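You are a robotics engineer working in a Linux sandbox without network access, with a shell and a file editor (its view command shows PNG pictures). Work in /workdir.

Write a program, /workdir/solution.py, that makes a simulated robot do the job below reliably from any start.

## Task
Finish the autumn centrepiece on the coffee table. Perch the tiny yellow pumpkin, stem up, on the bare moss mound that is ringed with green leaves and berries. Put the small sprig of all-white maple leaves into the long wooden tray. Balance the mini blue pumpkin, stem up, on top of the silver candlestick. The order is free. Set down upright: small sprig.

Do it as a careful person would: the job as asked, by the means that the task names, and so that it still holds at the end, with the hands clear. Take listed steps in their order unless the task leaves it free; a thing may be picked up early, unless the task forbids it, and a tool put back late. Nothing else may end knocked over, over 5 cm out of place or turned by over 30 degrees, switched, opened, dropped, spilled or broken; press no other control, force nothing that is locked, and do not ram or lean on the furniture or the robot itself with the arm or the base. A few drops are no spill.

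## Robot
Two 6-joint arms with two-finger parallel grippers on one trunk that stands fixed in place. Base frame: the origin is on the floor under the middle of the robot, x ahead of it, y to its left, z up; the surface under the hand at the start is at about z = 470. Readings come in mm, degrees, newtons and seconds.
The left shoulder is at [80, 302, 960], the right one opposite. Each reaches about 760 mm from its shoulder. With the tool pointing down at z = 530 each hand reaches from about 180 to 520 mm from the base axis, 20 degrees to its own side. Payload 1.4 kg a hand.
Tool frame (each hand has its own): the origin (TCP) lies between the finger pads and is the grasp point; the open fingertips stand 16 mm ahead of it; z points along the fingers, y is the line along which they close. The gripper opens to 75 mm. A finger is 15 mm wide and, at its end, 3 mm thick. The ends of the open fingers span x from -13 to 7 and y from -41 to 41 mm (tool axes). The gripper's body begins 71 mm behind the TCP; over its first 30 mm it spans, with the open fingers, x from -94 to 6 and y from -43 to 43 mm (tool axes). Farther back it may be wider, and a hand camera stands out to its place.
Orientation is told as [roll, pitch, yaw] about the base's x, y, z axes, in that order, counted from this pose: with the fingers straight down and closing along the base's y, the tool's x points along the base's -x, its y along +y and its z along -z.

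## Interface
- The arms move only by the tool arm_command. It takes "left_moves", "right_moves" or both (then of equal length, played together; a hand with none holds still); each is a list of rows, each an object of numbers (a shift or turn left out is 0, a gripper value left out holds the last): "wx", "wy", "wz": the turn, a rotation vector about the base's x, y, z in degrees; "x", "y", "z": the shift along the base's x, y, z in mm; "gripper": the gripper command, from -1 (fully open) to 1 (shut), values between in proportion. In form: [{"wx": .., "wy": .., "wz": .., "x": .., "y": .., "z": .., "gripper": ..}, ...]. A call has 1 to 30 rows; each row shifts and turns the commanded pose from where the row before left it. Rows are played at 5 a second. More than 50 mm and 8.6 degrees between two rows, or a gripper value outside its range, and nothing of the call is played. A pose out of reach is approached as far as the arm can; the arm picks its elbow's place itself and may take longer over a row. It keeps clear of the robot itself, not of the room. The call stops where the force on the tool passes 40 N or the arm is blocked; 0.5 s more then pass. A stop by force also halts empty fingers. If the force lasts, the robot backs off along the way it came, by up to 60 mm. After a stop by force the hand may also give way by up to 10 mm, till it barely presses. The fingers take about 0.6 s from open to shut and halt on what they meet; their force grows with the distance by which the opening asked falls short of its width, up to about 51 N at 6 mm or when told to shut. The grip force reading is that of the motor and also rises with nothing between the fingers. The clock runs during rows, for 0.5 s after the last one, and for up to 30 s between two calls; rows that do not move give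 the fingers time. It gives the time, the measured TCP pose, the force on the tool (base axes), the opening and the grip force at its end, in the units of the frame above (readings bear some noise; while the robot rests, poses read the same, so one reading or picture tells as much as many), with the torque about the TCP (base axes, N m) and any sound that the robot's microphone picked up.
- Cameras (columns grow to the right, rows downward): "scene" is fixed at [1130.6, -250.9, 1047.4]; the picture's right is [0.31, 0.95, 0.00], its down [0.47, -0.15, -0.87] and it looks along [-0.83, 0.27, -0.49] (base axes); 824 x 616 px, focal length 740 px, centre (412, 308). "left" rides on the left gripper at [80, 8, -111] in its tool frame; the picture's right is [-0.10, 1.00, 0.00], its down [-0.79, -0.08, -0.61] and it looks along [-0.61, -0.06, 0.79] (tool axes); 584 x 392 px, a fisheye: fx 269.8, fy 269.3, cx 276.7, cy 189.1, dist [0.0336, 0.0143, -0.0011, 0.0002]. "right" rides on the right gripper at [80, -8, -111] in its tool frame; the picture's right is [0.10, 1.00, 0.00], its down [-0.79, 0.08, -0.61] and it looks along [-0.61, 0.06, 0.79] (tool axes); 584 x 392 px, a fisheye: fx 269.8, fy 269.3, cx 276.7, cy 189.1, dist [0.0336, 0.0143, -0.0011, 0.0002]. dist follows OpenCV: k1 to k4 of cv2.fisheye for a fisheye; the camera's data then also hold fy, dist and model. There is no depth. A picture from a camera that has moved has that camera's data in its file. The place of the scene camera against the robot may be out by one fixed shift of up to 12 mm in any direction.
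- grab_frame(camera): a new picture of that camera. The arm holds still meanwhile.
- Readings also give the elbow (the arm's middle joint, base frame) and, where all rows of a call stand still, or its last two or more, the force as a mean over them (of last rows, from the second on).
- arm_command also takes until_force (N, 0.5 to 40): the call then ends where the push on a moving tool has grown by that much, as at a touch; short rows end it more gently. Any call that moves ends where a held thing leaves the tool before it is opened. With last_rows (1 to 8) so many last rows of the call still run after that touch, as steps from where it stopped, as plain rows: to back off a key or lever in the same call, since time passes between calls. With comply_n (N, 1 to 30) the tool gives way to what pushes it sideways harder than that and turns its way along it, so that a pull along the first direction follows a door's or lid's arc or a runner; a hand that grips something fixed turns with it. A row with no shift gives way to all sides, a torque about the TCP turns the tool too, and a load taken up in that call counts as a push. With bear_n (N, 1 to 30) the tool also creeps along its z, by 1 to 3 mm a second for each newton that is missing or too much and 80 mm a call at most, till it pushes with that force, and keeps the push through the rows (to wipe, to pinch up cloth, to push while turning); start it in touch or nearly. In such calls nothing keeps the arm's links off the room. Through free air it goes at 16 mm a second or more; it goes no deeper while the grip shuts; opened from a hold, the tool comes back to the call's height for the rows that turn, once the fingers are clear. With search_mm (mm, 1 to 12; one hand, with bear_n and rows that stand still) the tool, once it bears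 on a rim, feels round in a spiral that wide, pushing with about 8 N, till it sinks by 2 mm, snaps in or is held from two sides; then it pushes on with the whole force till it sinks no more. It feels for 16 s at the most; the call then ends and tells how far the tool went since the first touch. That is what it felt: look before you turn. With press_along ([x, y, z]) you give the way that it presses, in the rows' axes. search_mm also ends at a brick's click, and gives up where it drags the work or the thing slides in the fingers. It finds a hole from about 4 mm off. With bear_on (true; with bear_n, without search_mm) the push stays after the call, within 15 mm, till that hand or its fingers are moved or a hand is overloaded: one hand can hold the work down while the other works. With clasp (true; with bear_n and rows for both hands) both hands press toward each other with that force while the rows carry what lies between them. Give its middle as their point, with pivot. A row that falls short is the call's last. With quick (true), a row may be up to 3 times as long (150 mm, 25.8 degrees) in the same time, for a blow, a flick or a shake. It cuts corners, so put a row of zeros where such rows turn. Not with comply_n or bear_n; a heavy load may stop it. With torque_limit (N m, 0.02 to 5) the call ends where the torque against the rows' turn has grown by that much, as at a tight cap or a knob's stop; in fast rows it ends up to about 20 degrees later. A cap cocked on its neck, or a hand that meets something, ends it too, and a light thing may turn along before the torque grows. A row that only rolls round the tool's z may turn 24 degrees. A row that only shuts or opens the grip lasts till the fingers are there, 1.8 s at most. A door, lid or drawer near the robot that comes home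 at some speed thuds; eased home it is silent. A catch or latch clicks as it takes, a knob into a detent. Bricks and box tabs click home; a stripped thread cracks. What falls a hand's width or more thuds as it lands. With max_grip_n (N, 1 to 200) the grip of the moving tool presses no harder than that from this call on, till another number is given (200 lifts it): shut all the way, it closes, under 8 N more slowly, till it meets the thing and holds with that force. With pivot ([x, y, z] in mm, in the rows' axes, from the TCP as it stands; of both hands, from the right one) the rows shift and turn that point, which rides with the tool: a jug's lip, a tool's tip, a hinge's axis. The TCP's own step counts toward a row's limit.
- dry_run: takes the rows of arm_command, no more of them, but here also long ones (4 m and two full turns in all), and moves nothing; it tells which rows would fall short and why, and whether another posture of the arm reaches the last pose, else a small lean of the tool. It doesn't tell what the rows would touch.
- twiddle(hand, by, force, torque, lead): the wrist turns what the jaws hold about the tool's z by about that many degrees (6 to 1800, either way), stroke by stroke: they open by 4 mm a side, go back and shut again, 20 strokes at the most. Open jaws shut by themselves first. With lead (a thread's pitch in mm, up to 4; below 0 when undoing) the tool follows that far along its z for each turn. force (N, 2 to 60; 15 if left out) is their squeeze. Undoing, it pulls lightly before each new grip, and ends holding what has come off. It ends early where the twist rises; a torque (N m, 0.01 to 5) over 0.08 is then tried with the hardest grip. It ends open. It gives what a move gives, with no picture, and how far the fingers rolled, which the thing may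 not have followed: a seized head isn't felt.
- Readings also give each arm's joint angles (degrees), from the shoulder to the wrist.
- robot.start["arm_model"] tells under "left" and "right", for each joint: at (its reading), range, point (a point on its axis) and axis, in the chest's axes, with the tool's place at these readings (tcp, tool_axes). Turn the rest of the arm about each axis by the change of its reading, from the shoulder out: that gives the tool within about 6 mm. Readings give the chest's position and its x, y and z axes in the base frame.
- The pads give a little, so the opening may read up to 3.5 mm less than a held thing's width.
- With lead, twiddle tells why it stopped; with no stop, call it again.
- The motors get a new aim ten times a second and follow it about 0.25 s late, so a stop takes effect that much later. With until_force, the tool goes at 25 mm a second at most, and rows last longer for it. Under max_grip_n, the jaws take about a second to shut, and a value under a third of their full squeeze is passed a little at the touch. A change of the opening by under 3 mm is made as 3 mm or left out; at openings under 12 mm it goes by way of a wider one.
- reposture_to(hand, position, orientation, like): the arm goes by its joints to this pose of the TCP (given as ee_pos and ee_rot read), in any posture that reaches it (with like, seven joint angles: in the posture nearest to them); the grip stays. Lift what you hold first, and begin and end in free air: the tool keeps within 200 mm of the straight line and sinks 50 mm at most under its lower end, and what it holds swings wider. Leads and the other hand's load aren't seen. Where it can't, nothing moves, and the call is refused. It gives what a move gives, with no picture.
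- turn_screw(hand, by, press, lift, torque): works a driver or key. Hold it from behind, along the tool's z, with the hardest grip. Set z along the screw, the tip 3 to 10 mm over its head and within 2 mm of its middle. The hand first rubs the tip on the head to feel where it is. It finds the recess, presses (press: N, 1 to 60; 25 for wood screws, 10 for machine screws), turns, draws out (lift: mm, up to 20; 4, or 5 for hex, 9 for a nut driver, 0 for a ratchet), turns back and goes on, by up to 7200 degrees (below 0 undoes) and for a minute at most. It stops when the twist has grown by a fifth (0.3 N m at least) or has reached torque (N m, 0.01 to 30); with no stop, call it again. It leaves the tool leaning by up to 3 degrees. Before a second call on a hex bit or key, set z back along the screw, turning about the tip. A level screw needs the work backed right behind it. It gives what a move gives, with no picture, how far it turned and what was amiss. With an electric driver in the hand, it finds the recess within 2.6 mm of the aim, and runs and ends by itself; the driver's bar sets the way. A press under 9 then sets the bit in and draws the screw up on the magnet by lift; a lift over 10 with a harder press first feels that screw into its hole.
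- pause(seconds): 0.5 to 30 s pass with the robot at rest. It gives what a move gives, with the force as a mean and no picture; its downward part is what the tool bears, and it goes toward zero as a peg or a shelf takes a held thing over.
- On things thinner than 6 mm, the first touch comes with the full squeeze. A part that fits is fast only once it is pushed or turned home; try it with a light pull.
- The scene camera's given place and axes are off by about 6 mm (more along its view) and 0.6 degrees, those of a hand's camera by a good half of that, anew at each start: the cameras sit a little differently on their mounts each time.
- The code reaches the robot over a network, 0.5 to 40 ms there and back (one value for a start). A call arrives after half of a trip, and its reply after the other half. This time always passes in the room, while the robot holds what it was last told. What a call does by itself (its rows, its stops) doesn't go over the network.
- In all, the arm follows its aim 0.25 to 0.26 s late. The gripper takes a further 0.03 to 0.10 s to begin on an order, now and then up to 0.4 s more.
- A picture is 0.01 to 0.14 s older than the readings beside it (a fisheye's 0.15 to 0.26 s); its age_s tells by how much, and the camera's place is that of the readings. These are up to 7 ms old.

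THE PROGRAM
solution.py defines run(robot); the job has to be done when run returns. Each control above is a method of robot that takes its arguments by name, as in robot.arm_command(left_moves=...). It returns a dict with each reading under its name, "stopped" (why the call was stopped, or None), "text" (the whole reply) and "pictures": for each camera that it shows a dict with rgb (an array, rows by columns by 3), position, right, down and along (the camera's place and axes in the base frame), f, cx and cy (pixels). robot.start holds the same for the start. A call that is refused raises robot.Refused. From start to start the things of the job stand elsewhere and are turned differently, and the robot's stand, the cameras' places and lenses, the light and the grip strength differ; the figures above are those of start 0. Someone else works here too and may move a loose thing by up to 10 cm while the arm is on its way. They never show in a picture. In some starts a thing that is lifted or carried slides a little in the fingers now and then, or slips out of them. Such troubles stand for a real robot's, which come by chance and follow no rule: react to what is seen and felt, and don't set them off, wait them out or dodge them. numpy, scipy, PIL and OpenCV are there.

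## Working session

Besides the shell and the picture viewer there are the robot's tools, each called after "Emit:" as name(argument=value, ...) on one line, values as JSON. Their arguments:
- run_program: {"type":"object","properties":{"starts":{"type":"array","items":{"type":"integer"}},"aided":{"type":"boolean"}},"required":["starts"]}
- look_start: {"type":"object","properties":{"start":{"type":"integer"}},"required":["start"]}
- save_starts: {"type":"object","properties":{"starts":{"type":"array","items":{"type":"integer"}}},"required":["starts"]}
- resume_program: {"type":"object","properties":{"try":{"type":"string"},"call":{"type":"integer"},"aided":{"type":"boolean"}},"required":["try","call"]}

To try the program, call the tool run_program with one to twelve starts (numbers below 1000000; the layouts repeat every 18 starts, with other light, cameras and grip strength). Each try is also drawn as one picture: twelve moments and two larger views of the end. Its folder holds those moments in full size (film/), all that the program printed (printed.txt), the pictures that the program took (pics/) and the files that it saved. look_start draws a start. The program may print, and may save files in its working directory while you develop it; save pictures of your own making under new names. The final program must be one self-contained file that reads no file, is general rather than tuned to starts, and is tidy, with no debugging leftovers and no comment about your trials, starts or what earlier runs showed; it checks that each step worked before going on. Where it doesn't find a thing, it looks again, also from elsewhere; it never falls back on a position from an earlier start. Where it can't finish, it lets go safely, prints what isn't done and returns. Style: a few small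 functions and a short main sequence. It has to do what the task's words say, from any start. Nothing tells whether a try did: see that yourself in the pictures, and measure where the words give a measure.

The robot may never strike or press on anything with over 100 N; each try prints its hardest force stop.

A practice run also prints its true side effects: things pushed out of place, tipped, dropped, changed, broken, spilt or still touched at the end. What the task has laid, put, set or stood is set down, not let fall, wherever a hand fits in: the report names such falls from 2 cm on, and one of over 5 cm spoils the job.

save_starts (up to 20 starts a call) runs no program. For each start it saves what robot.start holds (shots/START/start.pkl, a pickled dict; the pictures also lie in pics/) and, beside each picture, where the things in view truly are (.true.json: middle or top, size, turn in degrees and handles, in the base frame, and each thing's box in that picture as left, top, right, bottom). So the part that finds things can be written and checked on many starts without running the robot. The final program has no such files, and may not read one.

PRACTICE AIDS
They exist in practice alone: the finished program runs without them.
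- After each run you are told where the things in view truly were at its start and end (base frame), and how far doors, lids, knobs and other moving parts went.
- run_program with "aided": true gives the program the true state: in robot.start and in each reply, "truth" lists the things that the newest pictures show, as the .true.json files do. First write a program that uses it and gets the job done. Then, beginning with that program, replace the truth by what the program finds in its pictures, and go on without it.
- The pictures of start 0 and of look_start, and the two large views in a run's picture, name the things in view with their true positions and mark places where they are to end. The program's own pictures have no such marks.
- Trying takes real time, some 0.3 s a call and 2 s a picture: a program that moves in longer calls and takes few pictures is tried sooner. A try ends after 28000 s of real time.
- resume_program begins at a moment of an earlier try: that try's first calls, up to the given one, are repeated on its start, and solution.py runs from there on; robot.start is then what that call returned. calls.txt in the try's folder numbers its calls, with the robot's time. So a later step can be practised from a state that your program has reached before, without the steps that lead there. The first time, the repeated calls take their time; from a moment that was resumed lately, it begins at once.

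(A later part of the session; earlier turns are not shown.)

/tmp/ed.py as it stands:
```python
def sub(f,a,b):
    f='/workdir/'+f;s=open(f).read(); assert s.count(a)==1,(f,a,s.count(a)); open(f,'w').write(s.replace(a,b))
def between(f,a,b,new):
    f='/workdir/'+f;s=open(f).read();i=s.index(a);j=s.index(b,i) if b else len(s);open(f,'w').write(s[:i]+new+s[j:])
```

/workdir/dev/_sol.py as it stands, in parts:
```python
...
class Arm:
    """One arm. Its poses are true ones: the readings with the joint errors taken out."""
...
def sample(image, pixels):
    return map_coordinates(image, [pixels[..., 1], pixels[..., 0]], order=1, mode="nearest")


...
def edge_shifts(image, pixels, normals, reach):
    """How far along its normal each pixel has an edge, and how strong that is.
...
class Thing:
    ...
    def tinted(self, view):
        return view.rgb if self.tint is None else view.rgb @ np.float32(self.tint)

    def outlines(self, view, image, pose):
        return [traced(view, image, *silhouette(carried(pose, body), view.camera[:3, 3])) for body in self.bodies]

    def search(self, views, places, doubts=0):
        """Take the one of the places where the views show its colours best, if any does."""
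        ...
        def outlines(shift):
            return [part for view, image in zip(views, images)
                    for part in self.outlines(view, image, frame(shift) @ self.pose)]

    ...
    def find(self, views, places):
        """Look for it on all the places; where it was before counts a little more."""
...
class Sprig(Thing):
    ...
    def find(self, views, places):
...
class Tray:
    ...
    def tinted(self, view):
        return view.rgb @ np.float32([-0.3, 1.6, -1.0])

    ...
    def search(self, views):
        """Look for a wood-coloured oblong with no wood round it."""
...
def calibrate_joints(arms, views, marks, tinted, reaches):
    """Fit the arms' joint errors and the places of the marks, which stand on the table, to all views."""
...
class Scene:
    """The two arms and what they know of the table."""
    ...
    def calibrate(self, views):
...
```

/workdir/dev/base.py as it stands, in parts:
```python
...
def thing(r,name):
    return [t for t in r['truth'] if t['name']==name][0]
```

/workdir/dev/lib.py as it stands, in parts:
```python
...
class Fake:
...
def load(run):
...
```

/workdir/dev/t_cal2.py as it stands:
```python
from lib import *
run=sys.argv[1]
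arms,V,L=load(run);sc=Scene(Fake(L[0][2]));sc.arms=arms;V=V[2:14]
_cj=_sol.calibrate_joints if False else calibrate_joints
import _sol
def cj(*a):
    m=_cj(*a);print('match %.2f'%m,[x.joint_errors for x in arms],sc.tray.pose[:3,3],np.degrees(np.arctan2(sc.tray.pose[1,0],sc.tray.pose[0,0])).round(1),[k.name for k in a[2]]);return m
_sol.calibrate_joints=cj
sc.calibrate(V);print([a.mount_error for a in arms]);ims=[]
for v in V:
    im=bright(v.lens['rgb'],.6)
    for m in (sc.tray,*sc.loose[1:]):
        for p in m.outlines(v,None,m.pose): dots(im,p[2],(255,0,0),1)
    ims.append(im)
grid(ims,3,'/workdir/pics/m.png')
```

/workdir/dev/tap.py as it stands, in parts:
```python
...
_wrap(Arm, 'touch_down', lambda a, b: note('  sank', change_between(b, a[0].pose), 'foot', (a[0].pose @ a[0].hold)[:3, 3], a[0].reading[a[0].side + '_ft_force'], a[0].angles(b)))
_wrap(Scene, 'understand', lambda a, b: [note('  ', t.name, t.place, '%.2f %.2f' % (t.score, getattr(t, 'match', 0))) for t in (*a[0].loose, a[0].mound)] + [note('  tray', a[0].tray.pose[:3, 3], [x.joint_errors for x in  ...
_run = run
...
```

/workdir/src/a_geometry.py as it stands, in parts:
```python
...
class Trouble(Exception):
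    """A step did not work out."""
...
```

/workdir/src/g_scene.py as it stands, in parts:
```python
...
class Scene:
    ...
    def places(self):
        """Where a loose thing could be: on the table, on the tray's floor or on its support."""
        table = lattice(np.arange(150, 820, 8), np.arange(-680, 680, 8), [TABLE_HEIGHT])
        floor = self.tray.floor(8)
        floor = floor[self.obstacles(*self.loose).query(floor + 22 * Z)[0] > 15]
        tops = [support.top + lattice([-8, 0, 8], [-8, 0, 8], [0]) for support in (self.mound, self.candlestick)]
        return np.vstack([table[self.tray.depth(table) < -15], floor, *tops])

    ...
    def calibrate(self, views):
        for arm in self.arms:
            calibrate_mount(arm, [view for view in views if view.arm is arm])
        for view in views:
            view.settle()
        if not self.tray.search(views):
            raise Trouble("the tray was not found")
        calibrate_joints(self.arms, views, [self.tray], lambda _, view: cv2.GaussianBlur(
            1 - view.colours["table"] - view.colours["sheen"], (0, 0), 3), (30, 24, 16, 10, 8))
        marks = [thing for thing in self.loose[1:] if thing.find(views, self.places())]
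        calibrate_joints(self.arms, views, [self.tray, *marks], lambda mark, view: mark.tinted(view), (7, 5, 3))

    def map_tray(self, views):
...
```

View /workdir/pics/m.png

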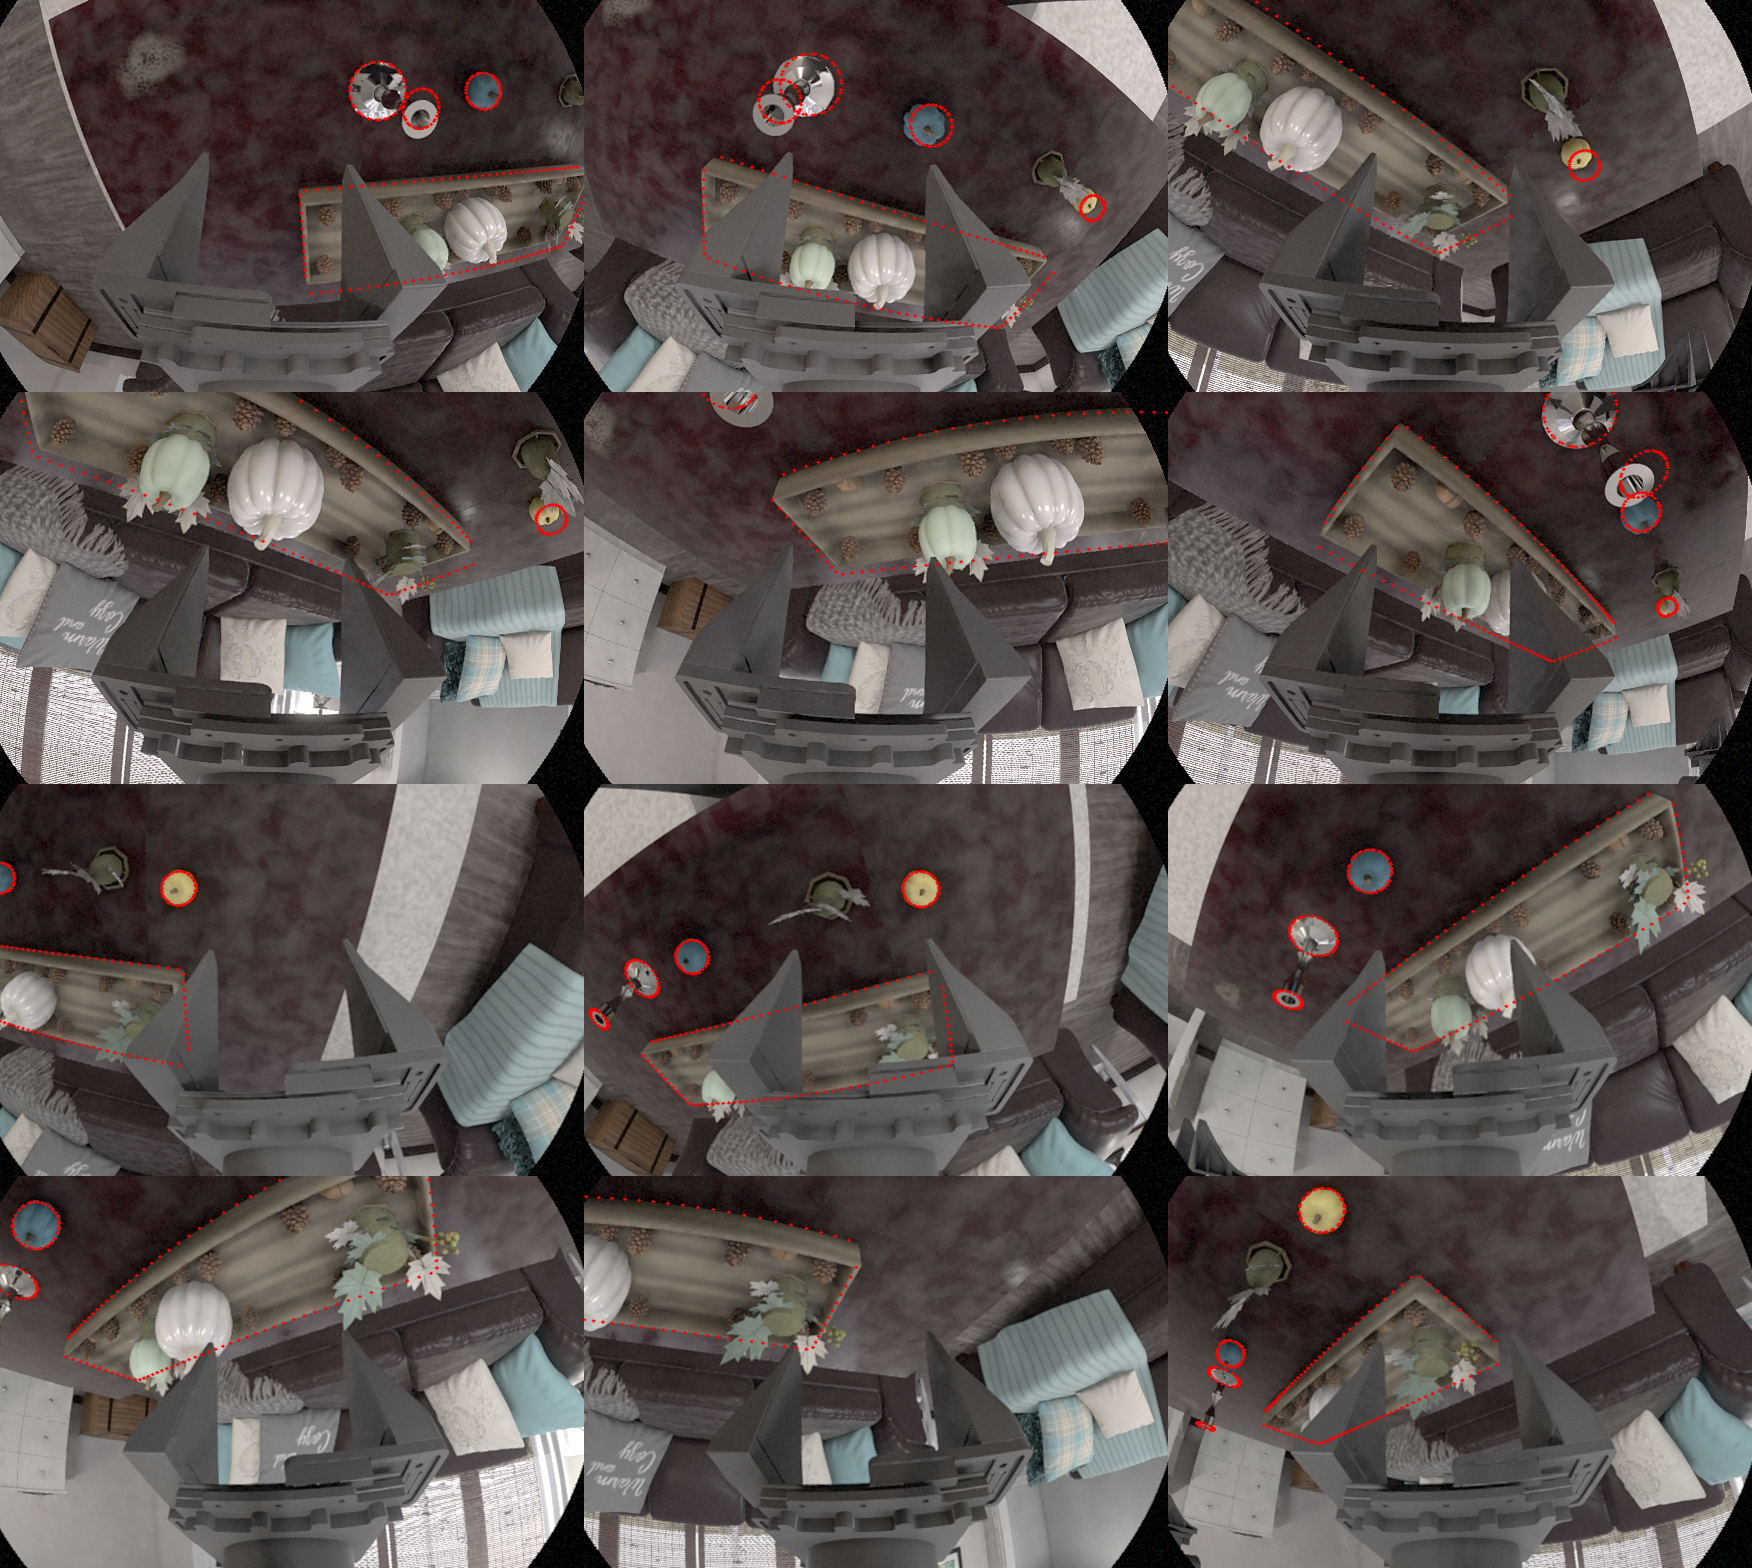

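```bash
cd /workdir/dev && ls ../runs | tr '\n' ' '; cat > t_cal3.py <<'E'
from lib import *
import _sol
def per_arm(sc,V,marks):
    o=[]
    for a in sc.arms:
        W=[v for v in V if v.arm is a];parts=[p for v in W for m in marks for p in m.outlines(v,m.tinted(v),m.pose)]
        seen=np.concatenate([sample(mask,p) for _,mask,p,_ in parts])>0
        s,_=np.hstack([edge_shifts(i,p,n,4) for i,_,p,n in parts]);o.append(np.mean(abs(s[seen])<1.2))
    return '%.2f %.2f'%tuple(o)
for run in sys.argv[1:]:
    arms,V,L=load(run);sc=Scene(Fake(L[0][2]));sc.arms=arms;V=V[2:14];t=time.time()
    sc.calibrate(V);marks=[sc.tray,*[m for m in sc.loose[1:] if m.found]];e=np.array([a.joint_errors for a in arms]);o=f'{run} {time.time()-t:.0f}s {per_arm(sc,V,marks)}'
    for reaches in((16,12,10,7,5,3),(10,7,5,3)):
        t=time.time();calibrate_joints(arms,V,marks,lambda m,v:m.tinted(v),reaches);f=np.array([a.joint_errors for a in arms]);d=f-e;e=f
        o+=f' | {time.time()-t:.0f}s {per_arm(sc,V,marks)} pitch {d[:,1:4].sum(1)} max {abs(d).max():.1f}'
    print(o,flush=True)
E
(python t_cal3.py $(ls ../runs | grep ^012) > /tmp/a.txt &  python t_cal3.py $(ls ../runs | grep ^014) > /tmp/b.txt; wait); cat /tmp/a.txt /tmp/b.txt
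```

```text
002_start1 003_start1 003_start12 003_start7 004_start6 005_start10 007_start10 008_start0 008_start11 008_start14 008_start15 008_start16 008_start2 008_start3 008_start5 008_start8 008_start9 009_start0 009_start3 010_start0 010_start3 011_start1 011_start2 011_start4 011_start5 011_start6 011_start7 011_start8 011_start9 012_start1 012_start2 012_start4 012_start5 012_start6 012_start7 012_start8 012_start9 013_start0 014_start10 014_start11 014_start12 014_start13 014_start14 014_start15 014_start16 014_start17 014_start5 012_start1 8s 0.76 0.77 | 4s 0.76 0.77 pitch [-0.  0.] max 0.0 | 3s 0.76 0.78 pitch [ 0. -0.] max 0.0
012_start2 8s 0.72 0.76 | 5s 0.73 0.76 pitch [ 0. -0.] max 0.0 | 3s 0.73 0.76 pitch [-0. -0.] max 0.0
012_start4 8s 0.77 0.72 | 4s 0.77 0.73 pitch [ 0. -0.] max 0.0 | 3s 0.77 0.72 pitch [-0. -0.] max 0.0
012_start5 8s 0.63 0.71 | 4s 0.63 0.71 pitch [ 0. -0.] max 0.0 | 3s 0.63 0.71 pitch [-0.  0.] max 0.0
012_start6 8s 0.74 0.67 | 4s 0.74 0.67 pitch [-0.  0.] max 0.0 | 3s 0.74 0.68 pitch [ 0. -0.] max 0.0
012_start7 8s 0.67 0.67 | 5s 0.68 0.67 pitch [-0.  0.] max 0.0 | 3s 0.68 0.66 pitch [0. 0.] max 0.0
012_start8 8s 0.65 0.48 | 4s 0.64 0.47 pitch [ 0. -0.] max 0.1 | 3s 0.66 0.45 pitch [-0.1  0.1] max 0.3
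012_start9 8s 0.78 0.81 | 5s 0.78 0.81 pitch [-0. -0.] max 0.0 | 3s 0.78 0.81 pitch [ 0. -0.] max 0.0
014_start10 8s 0.88 0.39 | 4s 0.88 0.79 pitch [-0.  -3.9] max 6.1 | 3s 0.88 0.79 pitch [-0. -0.] max 0.0
014_start11 8s 0.66 0.56 | 5s 0.66 0.56 pitch [-0. -0.] max 0.0 | 3s 0.66 0.55 pitch [-0. -0.] max 0.0
014_start12 8s 0.75 0.70 | 4s 0.75 0.69 pitch [-0.  0.] max 0.0 | 3s 0.75 0.70 pitch [-0. -0.] max 0.0
014_start13 8s 0.80 0.82 | 5s 0.80 0.82 pitch [0. 0.] max 0.0 | 3s 0.80 0.82 pitch [0. 0.] max 0.0
014_start14 8s 0.68 0.73 | 4s 0.67 0.73 pitch [-0.  0.] max 0.1 | 3s 0.67 0.73 pitch [-0.  0.] max 0.0
014_start15 8s 0.80 0.62 | 5s 0.81 0.61 pitch [-0. -0.] max 0.0 | 3s 0.80 0.62 pitch [0. 0.] max 0.0
014_start16 8s 0.74 0.74 | 4s 0.74 0.75 pitch [-0. -0.] max 0.0 | 3s 0.74 0.75 pitch [0. 0.] max 0.0
014_start17 8s 0.68 0.62 | 4s 0.68 0.61 pitch [ 0. -0.] max 0.1 | 3s 0.68 0.62 pitch [-0.  0.] max 0.1
014_start5 8s 0.65 0.69 | 4s 0.64 0.69 pitch [ 0. -0.] max 0.0 | 3s 0.64 0.69 pitch [-0.  0.] max 0.0
```

```bash
cd /workdir/dev && PYTHONPATH=/tmp python - <<'E'
from ed import *
sub('src/g_scene.py','''        marks = [thing for thing in self.loose[1:] if thing.find(views, self.places())]
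        calibrate_joints(self.arms, views, [self.tray, *marks], lambda mark, view: mark.tinted(view), (7, 5, 3))
''','''        for reaches in [(16, 16, 12, 10, 7), (10, 7, 5, 3)]:
            marks = [self.tray] + [thing for thing in self.loose[1:] if thing.find(views, self.places())]
            match = calibrate_joints(self.arms, views, marks, lambda mark, view: mark.tinted(view), reaches)
        if match < 0.55:
            raise Trouble("the hands' pictures do not agree")
''')
E
python t_cal2.py 012_start8
```

```text
match 0.68 [array([ 1.2,  1.2, -1.1,  1. , -2.3,  0.5]), array([ 0.7, -1.3,  1.8, -2.9,  0.8,  2.2])] [ 527.7 -250.1  468.8] 0.3 ['wooden tray']
match 0.54 [array([ 1.2,  0.8, -0.6,  0.6, -2.1,  0.7]), array([ 0.2, -1. ,  1. , -2.5,  0.9,  1.3])] [ 532.9 -251.2  467.8] 0.3 ['wooden tray', 'yellow pumpkin', 'blue pumpkin', 'candlestick']
match 0.68 [array([ 0.9,  0.8, -0.6,  0.6, -2.2,  0.6]), array([ 0.1, -1.2,  1.5, -2.5,  0.9,  1.5])] [ 528.6 -253.4  469.2] 0.5 ['wooden tray', 'yellow pumpkin', 'blue pumpkin', 'candlestick']
[array([-2. ,  0.2, -2.1]), array([-4.1, -2.1, -2.1])]
```

View /workdir/pics/m.png

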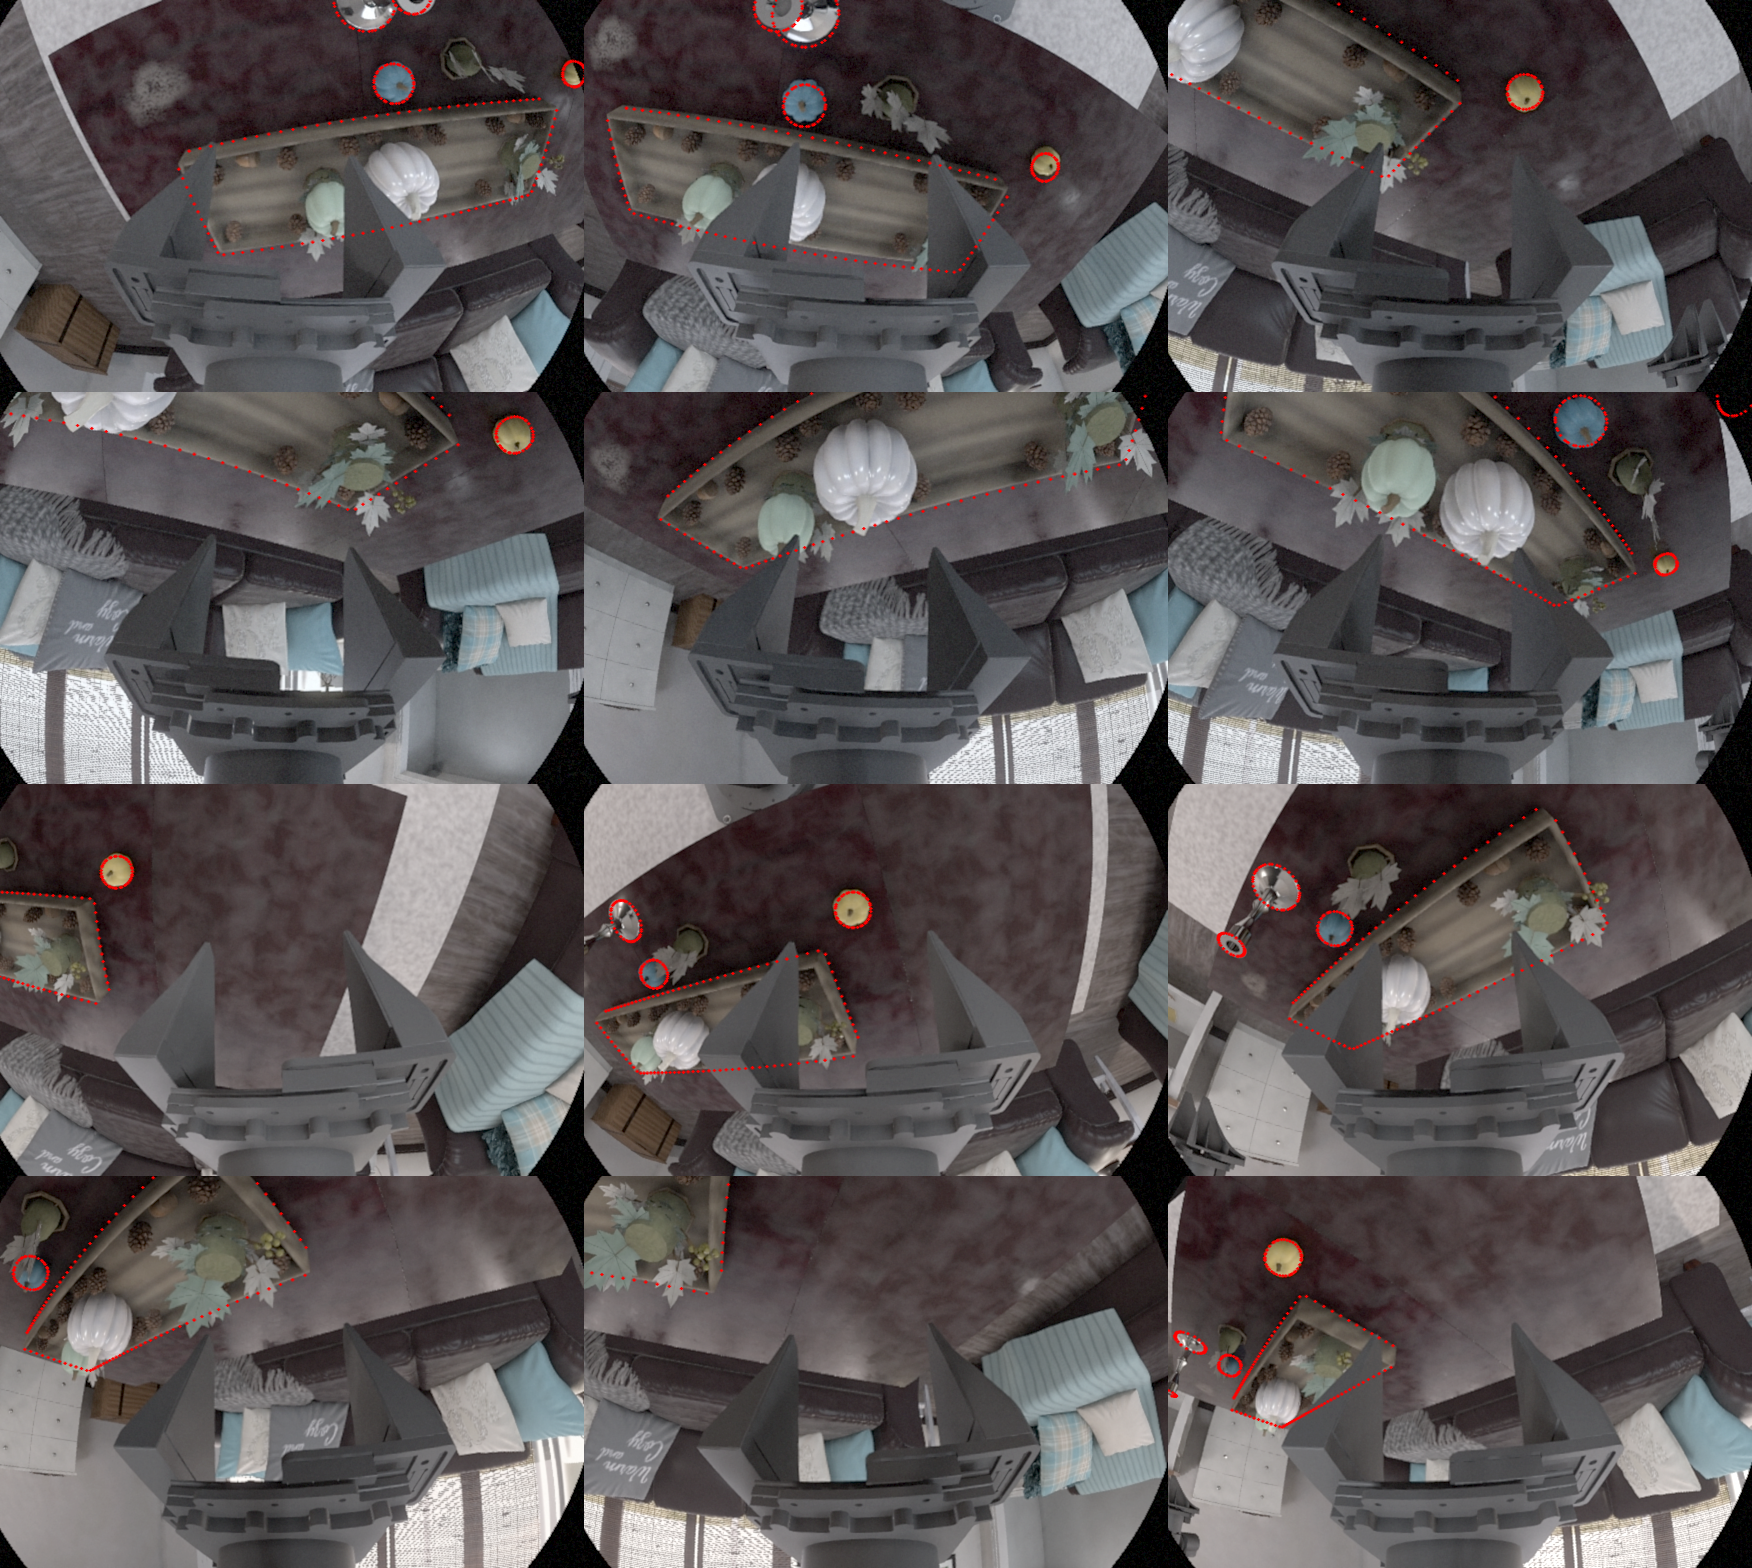

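```bash
cd /workdir/dev && sed -i 's/if match < 0.55:/if match < 0.5:/' ../src/g_scene.py && cat > t_end.py <<'E'
from lib import *
# t_end.py PREFIX.. : truth of load and support at the last look before touch-down and the look after the retreat
for load,sup in(('tiny yellow pumpkin','moss mound with leaves and berries'),('mini pumpkin','candlestick')):
  print(load)
  for r in [r for r in sorted(os.listdir('/workdir/runs')) if any(r.startswith(a) for a in sys.argv[1:])]:
    L=pickle.load(open(f'/workdir/runs/{r}/log.pkl','rb'));N=open(f'/workdir/runs/{r}/notes.txt').read().split('\n');cur=None;arm=None
    for l in N:
        if '> set_down' in l: arm=l.split()[-1]
        if '> pick_up' in l: cur='yellow' if 'yellow' in l else 'mini' if 'blue' in l else None
        if 'sank' in l and cur and cur in load:
            k=int(l.split()[0]);G=[i for i,e in enumerate(L) if e[0]=='grab_frame'];a=max(i for i in G if i<k);b=min([i for i in G if i>k] or [a])
            o=r[2:]
            A=Arm(Fake(L[0][2]),arm);A.reading=L[k][2];p=A.pose;z=p[:3,2];yaw=np.degrees(np.arctan2(p[1,1],p[0,1]))-90;tilt=np.degrees(np.arccos(-z[2]))
            o+=f' {arm[0]} yaw {yaw:.0f} tilt {tilt:.0f}'
            for i in(a,k,k+1,b):
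                T={t['name']:t for t in L[i][2].get('truth',[])}
                if load in T and sup in T:
                    s=T[sup];c=np.array(s['centre'][:2])+([6,-8] if 'moss' in sup else 0)
                    o+=f" | {np.array(T[load]['centre'][:2])-c} t{T[load]['tilt']} s{s['yaw']},{s['tilt']}"
            print(o)
E
python t_end.py 012 014
```

```text
tiny yellow pumpkin
2_start1 l yaw -18 tilt 18 | [-4.  4.] t0 s-90.0,0 | [-2.  3.] t0 s-90.0,0 | [-2.  3.] t0 s-90.0,0 | [-2.  3.] t0 s-90.0,0
2_start2 l yaw -30 tilt 27 | [-4.  4.] t1 s-90.0,0 | [3. 2.] t1 s-90.0,0 | [3. 1.] t0 s-90.0,0 | [3. 1.] t0 s-90.0,0
2_start4 l yaw -29 tilt 34 | [-3.  1.] t1 s-90.0,0 | [1. 1.] t1 s-90.0,0 | [2. 1.] t0 s-90.0,0 | [ 0. -1.] t0 s-90.0,0
2_start5 l yaw -33 tilt 25 | [-7.  4.] t0 s-90.0,0 | [-4.  2.] t1 s-90.0,0 | [-4.  2.] t0 s-90.0,0 | [-4.  2.] t0 s-90.0,0
2_start6 l yaw -20 tilt 35 | [1. 0.] t1 s-90.0,0 | [3. 0.] t1 s-90.0,1 | [3. 0.] t0 s-90.0,0 | [1. 0.] t0 s-94.0,0
2_start7 l yaw -33 tilt 33 | [0. 0.] t1 s-90.0,0 | [3. 1.] t2 s-90.0,1 | [3. 2.] t0 s-90.0,0 | [1. 1.] t0 s-90.0,0
2_start8 l yaw -29 tilt 29 | [ 3. -2.] t0 s-90.0,0 | [2. 0.] t1 s-90.0,0 | [2. 0.] t0 s-90.0,0 | [2. 0.] t0 s-90.0,0
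2_start9 l yaw -8 tilt 49 | [-10.   3.] t1 s-90.0,0 | [-4.  3.] t1 s-90.0,0 | [-4.  3.] t0 s-90.0,0 | [-3.  3.] t0 s-91.0,0
4_start10 l yaw -28 tilt 29 | [ 4. -2.] t2 s-90.0,0 | [ 3. -1.] t2 s-90.0,2 | [0. 1.] t0 s-90.0,0 | [-3.  0.] t0 s-90.0,0
4_start11 l yaw 58 tilt 13 | [-8. -4.] t1 s-90.0,0 | [-3. -2.] t0 s-90.0,1 | [-5. -2.] t6 s-91.0,6 | [-12.   5.] t0 s-112.0,0
4_start12 l yaw -30 tilt 25 | [-2.  0.] t1 s-90.0,0 | [3. 0.] t0 s-90.0,0 | [4. 0.] t1 s-90.0,1 | [-3. -2.] t0 s-91.0,0
4_start13 l yaw 12 tilt 27 | [3. 0.] t0 s-90.0,0 | [4. 0.] t0 s-90.0,1 | [ 6. -1.] t3 s-90.0,4 | [4. 1.] t0 s-89.0,0
4_start14 l yaw -28 tilt 37 | [-9.  5.] t3 s-90.0,0 | [-5.  4.] t2 s-90.0,0 | [-4.  2.] t0 s-90.0,0 | [-4.  2.] t0 s-90.0,0
4_start15 l yaw 2 tilt 32 | [-16.   2.] t1 s-90.0,0 | [-10.   2.] t1 s-90.0,0 | [-9.  1.] t0 s-90.0,0 | [-9.  1.] t0 s-90.0,0
4_start16 l yaw 89 tilt 1 | [ 2. -4.] t2 s-90.0,0 | [-1. -4.] t2 s-90.0,1 | [-3. -3.] t2 s-95.0,0 | [-4. -2.] t0 s-101.0,0
4_start17 l yaw 33 tilt 21 | [1. 2.] t1 s-90.0,0 | [3. 3.] t1 s-90.0,1 | [3. 4.] t5 s-89.0,5 | [1. 6.] t0 s-91.0,0
4_start5 l yaw -73 tilt 30 | [-1. -2.] t1 s-90.0,0 | [ 0. -2.] t1 s-90.0,1 | [ 0. -2.] t0 s-90.0,0 | [-6. -1.] t0 s-90.0,0
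mini pumpkin
2_start1 r yaw 18 tilt 13 | [0. 0.] t1 s23.0,0 | [2. 1.] t0 s24.0,0 | [2. 1.] t0 s24.0,0 | [2. 1.] t0 s24.0,0
2_start2 r yaw -20 tilt 13 | [-3.  0.] t1 s20.0,0 | [ 1. -1.] t1 s20.0,0 | [1. 0.] t0 s20.0,0 | [1. 0.] t0 s20.0,0
2_start4 r yaw 1 tilt 10 | [ 0. -1.] t1 s-23.0,0 | [ 1. -1.] t1 s-23.0,0 | [1. 0.] t0 s-23.0,0 | [1. 0.] t0 s-23.0,0
2_start5 r yaw -51 tilt 11 | [-2. -5.] t1 s-40.0,0 | [-2. -4.] t1 s-40.0,0 | [-2. -3.] t0 s-40.0,0 | [-2. -3.] t0 s-40.0,0
2_start6 r yaw 23 tilt 13 | [2. 0.] t0 s118.0,0 | [5. 3.] t0 s118.0,0 | [5. 2.] t0 s118.0,0 | [5. 2.] t0 s118.0,0
2_start7 r yaw 21 tilt 10 | [2. 1.] t0 s-115.0,0 | [4. 2.] t0 s-115.0,0 | [4. 2.] t0 s-115.0,0 | [4. 2.] t0 s-115.0,0
2_start8 r yaw 72 tilt 2 | [-1. -3.] t1 s-164.0,0 | [-1. -3.] t0 s-164.0,0 | [ 0. -3.] t0 s-164.0,0 | [ 0. -3.] t0 s-164.0,0
2_start9 r yaw 9 tilt 20 | [ 3. -1.] t2 s-126.0,0 | [10.  0.] t2 s-126.0,0 | [10.  1.] t0 s-126.0,0 | [10.  1.] t0 s-126.0,0
4_start10 r yaw 19 tilt 16 | [-10.  -3.] t1 s34.0,0 | [-10.  -2.] t0 s34.0,0 | [-10.  -3.] t0 s34.0,0 | [-10.  -3.] t0 s34.0,0
4_start11 l yaw -61 tilt 13 | [ 1. -5.] t1 s127.0,0 | [ 3. -8.] t0 s127.0,0 | [ 3. -8.] t0 s127.0,0 | [ 3. -8.] t0 s127.0,0
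4_start12 r yaw -30 tilt 12 | [ 0. -4.] t2 s98.0,0 | [ 0. -3.] t1 s98.0,0 | [-1. -3.] t0 s98.0,0 | [-1. -3.] t0 s98.0,0
4_start13 r yaw 8 tilt 13 | [3. 2.] t1 s138.0,0 | [3. 2.] t1 s138.0,0 | [3. 2.] t0 s138.0,0 | [3. 2.] t0 s138.0,0
4_start14 r yaw -20 tilt 13 | [ 2. -3.] t1 s-38.0,0 | [ 2. -3.] t1 s-38.0,0 | [ 2. -3.] t0 s-38.0,0 | [ 2. -3.] t0 s-38.0,0
4_start15 r yaw 13 tilt 16 | [ 0. -3.] t1 s94.0,0 | [-1. -2.] t0 s94.0,0 | [-1. -2.] t0 s94.0,0 | [-1. -2.] t0 s94.0,0
4_start16 l yaw -70 tilt 11 | [-3.  0.] t1 s-50.0,0 | [-2.  0.] t1 s-50.0,0 | [-3.  1.] t0 s-50.0,0 | [-3.  1.] t0 s-50.0,0
4_start17 l yaw -57 tilt 15 | [-1. -5.] t1 s121.0,0 | [ 2. -8.] t1 s121.0,0 | [ 2. -8.] t0 s121.0,0 | [ 2. -8.] t0 s121.0,0
4_start5 r yaw -51 tilt 12 | [-2. -5.] t2 s-40.0,0 | [-1. -5.] t2 s-40.0,0 | [-1. -4.] t0 s-40.0,0 | [-1. -4.] t0 s-40.0,0
```

```bash
cd /workdir/dev && cat > t_first.py <<'E'
from lib import *
import re
vec=lambda s:np.array(s.split(),float)
for name in('yellow','blue'):
  print(name)
  for r in [r for r in sorted(os.listdir('/workdir/runs')) if any(r.startswith(a) for a in sys.argv[1:])]:
    P={(k,nm):pose for k,nm,pose,*_ in pickle.load(open(f'/workdir/runs/{r}/poses.pkl','rb'))};o=[]
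    for l in open(f'/workdir/runs/{r}/notes.txt'):
        if '> pick_up' in l and name in l: o=[]
        m=re.search(r'^(\d+) +track (\w+ \w+) .*moved \[(.*?)\].*err \[(.*?)\].* w ([\d.]+)',l)
        if m and name in m[2]:
            R=P[int(m[1]),m[2]][:3,:3];o.append(((vec(m[3])@R).round(0).astype(int)[[0,2]],(vec(m[4])@R).round(0).astype(int)[[0,2]]))
    print(r[2:],'moved',*[a for a,b in o[1:]],' err',*[b for a,b in o[:6]])
E
python t_first.py 012 014
```

```text
yellow
2_start1 moved [-1  1] [0 0] [-1  0] [1 0] [0 0] [0 0] [1 0]  err [0 1] [-1  2] [-1  2] [-1  2] [6 0] [7 1]
2_start2 moved [ 1 -1] [0 0] [0 0] [-1  0] [-1  1] [0 0] [3 1]  err [-4 -3] [-3 -4] [-3 -4] [-2 -4] [ 1 -4] [-1 -2]
2_start4 moved [0 0] [0 0] [0 1] [0 0] [0 0] [0 0] [4 2]  err [-9 -5] [-9 -5] [-9 -5] [-8 -4] [-4 -2] [-5  0]
2_start5 moved [ 0 -1] [0 0] [0 1] [-1  1] [0 0] [0 0] [3 1]  err [-14  -4] [-14  -5] [-14  -5] [-14  -4] [-14  -7] [-14  -6]
2_start6 moved [-1  0] [ 0 -1] [-1 -1] [0 0] [-1  0] [0 0] [0 2]  err [0 1] [-1  1] [0 1] [-1  1] [ 5 -3] [ 5 -2]
2_start7 moved [0 0] [0 0] [-1  0] [0 0] [0 0] [0 0] [1 1]  err [-6 -1] [-6 -1] [-6 -1] [-7  1] [-9  1] [-8  1]
2_start8 moved [-1  0] [1 0] [-2  1] [0 0] [0 0] [0 0] [3 0]  err [-6 -3] [-7 -3] [-6 -4] [-7 -2] [-5 -1] [-4  0]
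2_start9 moved [ 2 -1] [ 3 -1] [-3 -1] [0 0] [0 0] [0 0] [-5  3]  err [1 2] [3 1] [6 0] [4 0] [ 9 -5] [ 9 -5]
4_start10 moved [-1  0] [0 0] [0 0] [-1  0] [0 0] [0 0] [0 0] [0 0] [-3  1]  err [-15  -2] [-16  -2] [-16  -2] [-15  -2] [-15  -1] [-5  1]
4_start11 moved [0 0] [0 0] [0 1] [-1  1] [-1  1] [ 1 -1] [0 0] [1 0] [5 2]  err [-8  2] [-7  1] [-8  1] [-8  2] [-9  3] [-9  0]
4_start12 moved [0 0] [0 0] [0 0] [-1  1] [0 0] [0 0] [0 0] [0 0] [-1  2]  err [-15  -4] [-15  -4] [-15  -4] [-15  -4] [-16  -2] [-15   1]
4_start13 moved [0 0] [1 0] [0 0] [-1  0] [0 0] [0 0] [0 0] [0 0] [0 2]  err [-7  2] [-7  2] [-6  2] [-6  2] [-8  3] [-6  2]
4_start14 moved [ 2 -1] [ 1 -1] [0 0] [-5  1] [10 -6] [1 0] [1 0] [0 0] [-7  7]  err [-1  3] [1 3] [2 1] [2 1] [-2  4] [ 7 -8]
4_start15 moved [0 0] [1 0] [ 0 -1] [-4  1] [ 5 -4] [ 7 -5] [ 2 -1] [0 0] [-10  11]  err [0 4] [0 4] [0 3] [0 3] [-4  4] [ 3 -5]
4_start16 moved [0 0] [0 0] [0 1] [-1  1] [-1 -1] [0 0] [0 0] [0 0] [9 3]  err [-15   1] [-15   1] [-15   1] [-15   2] [-15   3] [ 1 -1]
4_start17 moved [0 0] [1 0] [0 0] [0 1] [ 1 -1] [0 0] [0 0] [0 0] [0 3]  err [-6  0] [-6  1] [-6  0] [-5  1] [-7  2] [-8  0]
4_start5 moved [0 0] [0 0] [0 0] [-3  1] [1 0] [0 0] [0 0] [0 0] [-3  3]  err [-9 -2] [-9 -2] [-9 -3] [-9 -2] [-11   0] [-13  -3]
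blue
2_start1 moved [ 1 -1] [-1  1] [-1  2] [ 2 -2] [-1  1] [0 0] [0 1]  err [-3  1] [-3  0] [-3  1] [-3  4] [-2 -1] [-3  0]
2_start2 moved [0 0] [0 0] [0 0] [0 0] [0 0] [0 0] [0 0]  err [-7  0] [-7  0] [-7  0] [-6  0] [-6  0] [-6  0]
2_start4 moved [0 0] [0 0] [0 2] [ 1 -2] [0 0] [0 0] [-1 -1]  err [1 1] [1 1] [2 2] [1 4] [ 1 -1] [ 1 -1]
2_start5 moved [0 0] [1 0] [1 2] [0 0] [0 0] [0 0] [-2 -2]  err [-9  1] [-9  2] [-8  2] [-9  2] [-7  2] [-6  2]
2_start6 moved [0 0] [0 0] [-1  0] [0 0] [ 1 -1] [0 0] [0 1]  err [2 0] [3 0] [3 0] [3 0] [ 1 -1] [ 2 -2]
2_start7 moved [0 1] [1 0] [0 0] [-1  1] [0 0] [0 0] [ 0 -1]  err [8 1] [8 1] [8 1] [9 2] [ 7 -1] [7 0]
2_start8 moved [ 1 -1] [1 1] [2 3] [0 0] [0 0] [0 0] [-3 -4]  err [2 0] [ 3 -2] [ 4 -1] [4 2] [0 0] [0 1]
2_start9 moved [0 0] [0 0] [-1  1] [1 0] [0 0] [0 0] [ 1 -2]  err [-4  2] [-4  2] [-4  2] [-5  4] [-6  1] [-7  2]
4_start10 moved [ 2 -3] [0 0] [0 1] [1 1] [1 0] [0 0] [0 0] [0 0] [-2  4]  err [-16 -12] [-14 -15] [-14 -15] [-14 -14] [-12 -13] [-2 -7]
4_start11 moved [0 0] [0 0] [0 0] [0 0] [0 0] [0 0] [0 0] [0 0] [0 1]  err [-4  1] [-5  1] [-4  1] [-4  1] [-4  2] [1 3]
4_start12 moved [0 0] [0 0] [0 0] [2 0] [ 0 -1] [0 0] [0 1] [0 0] [-2 -2]  err [-6  3] [-6  3] [-6  3] [-6  3] [-5  3] [-9  0]
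4_start13 moved [1 0] [-1  1] [0 0] [-1  2] [0 0] [0 0] [0 0] [0 0] [ 2 -1]  err [-9 -1] [-9 -1] [-9  0] [-9  0] [-9  1] [-9  1]
4_start14 moved [1 0] [0 0] [0 0] [1 1] [ 0 -1] [0 0] [0 0] [0 0] [-1 -1]  err [-12   1] [-11   2] [-11   2] [-11   2] [-11   2] [-8  1]
4_start15 moved [0 1] [0 0] [0 0] [ 1 -1] [ 1 -1] [0 0] [0 0] [0 0] [-1  3]  err [-14  -3] [-14  -2] [-14  -2] [-14  -2] [-12  -3] [-10  -2]
4_start16 moved [0 0] [0 0] [0 0] [ 0 -2] [0 0] [0 0] [0 0] [ 1 -1] [0 1]  err [-10   0] [-11   0] [-10   0] [-10   0] [-10  -1] [-2  1]
4_start17 moved [0 0] [0 0] [0 0] [-1  0] [-1  0] [0 0] [1 0] [0 0] [0 2]  err [-10   0] [-9  0] [-9  0] [-9  0] [-10   1] [-8  3]
4_start5 moved [0 0] [1 0] [1 0] [-1  2] [0 0] [0 0] [0 0] [0 0] [-2 -2]  err [-10   2] [-10   2] [-9  2] [-8  2] [-9  4] [-6  2]
```

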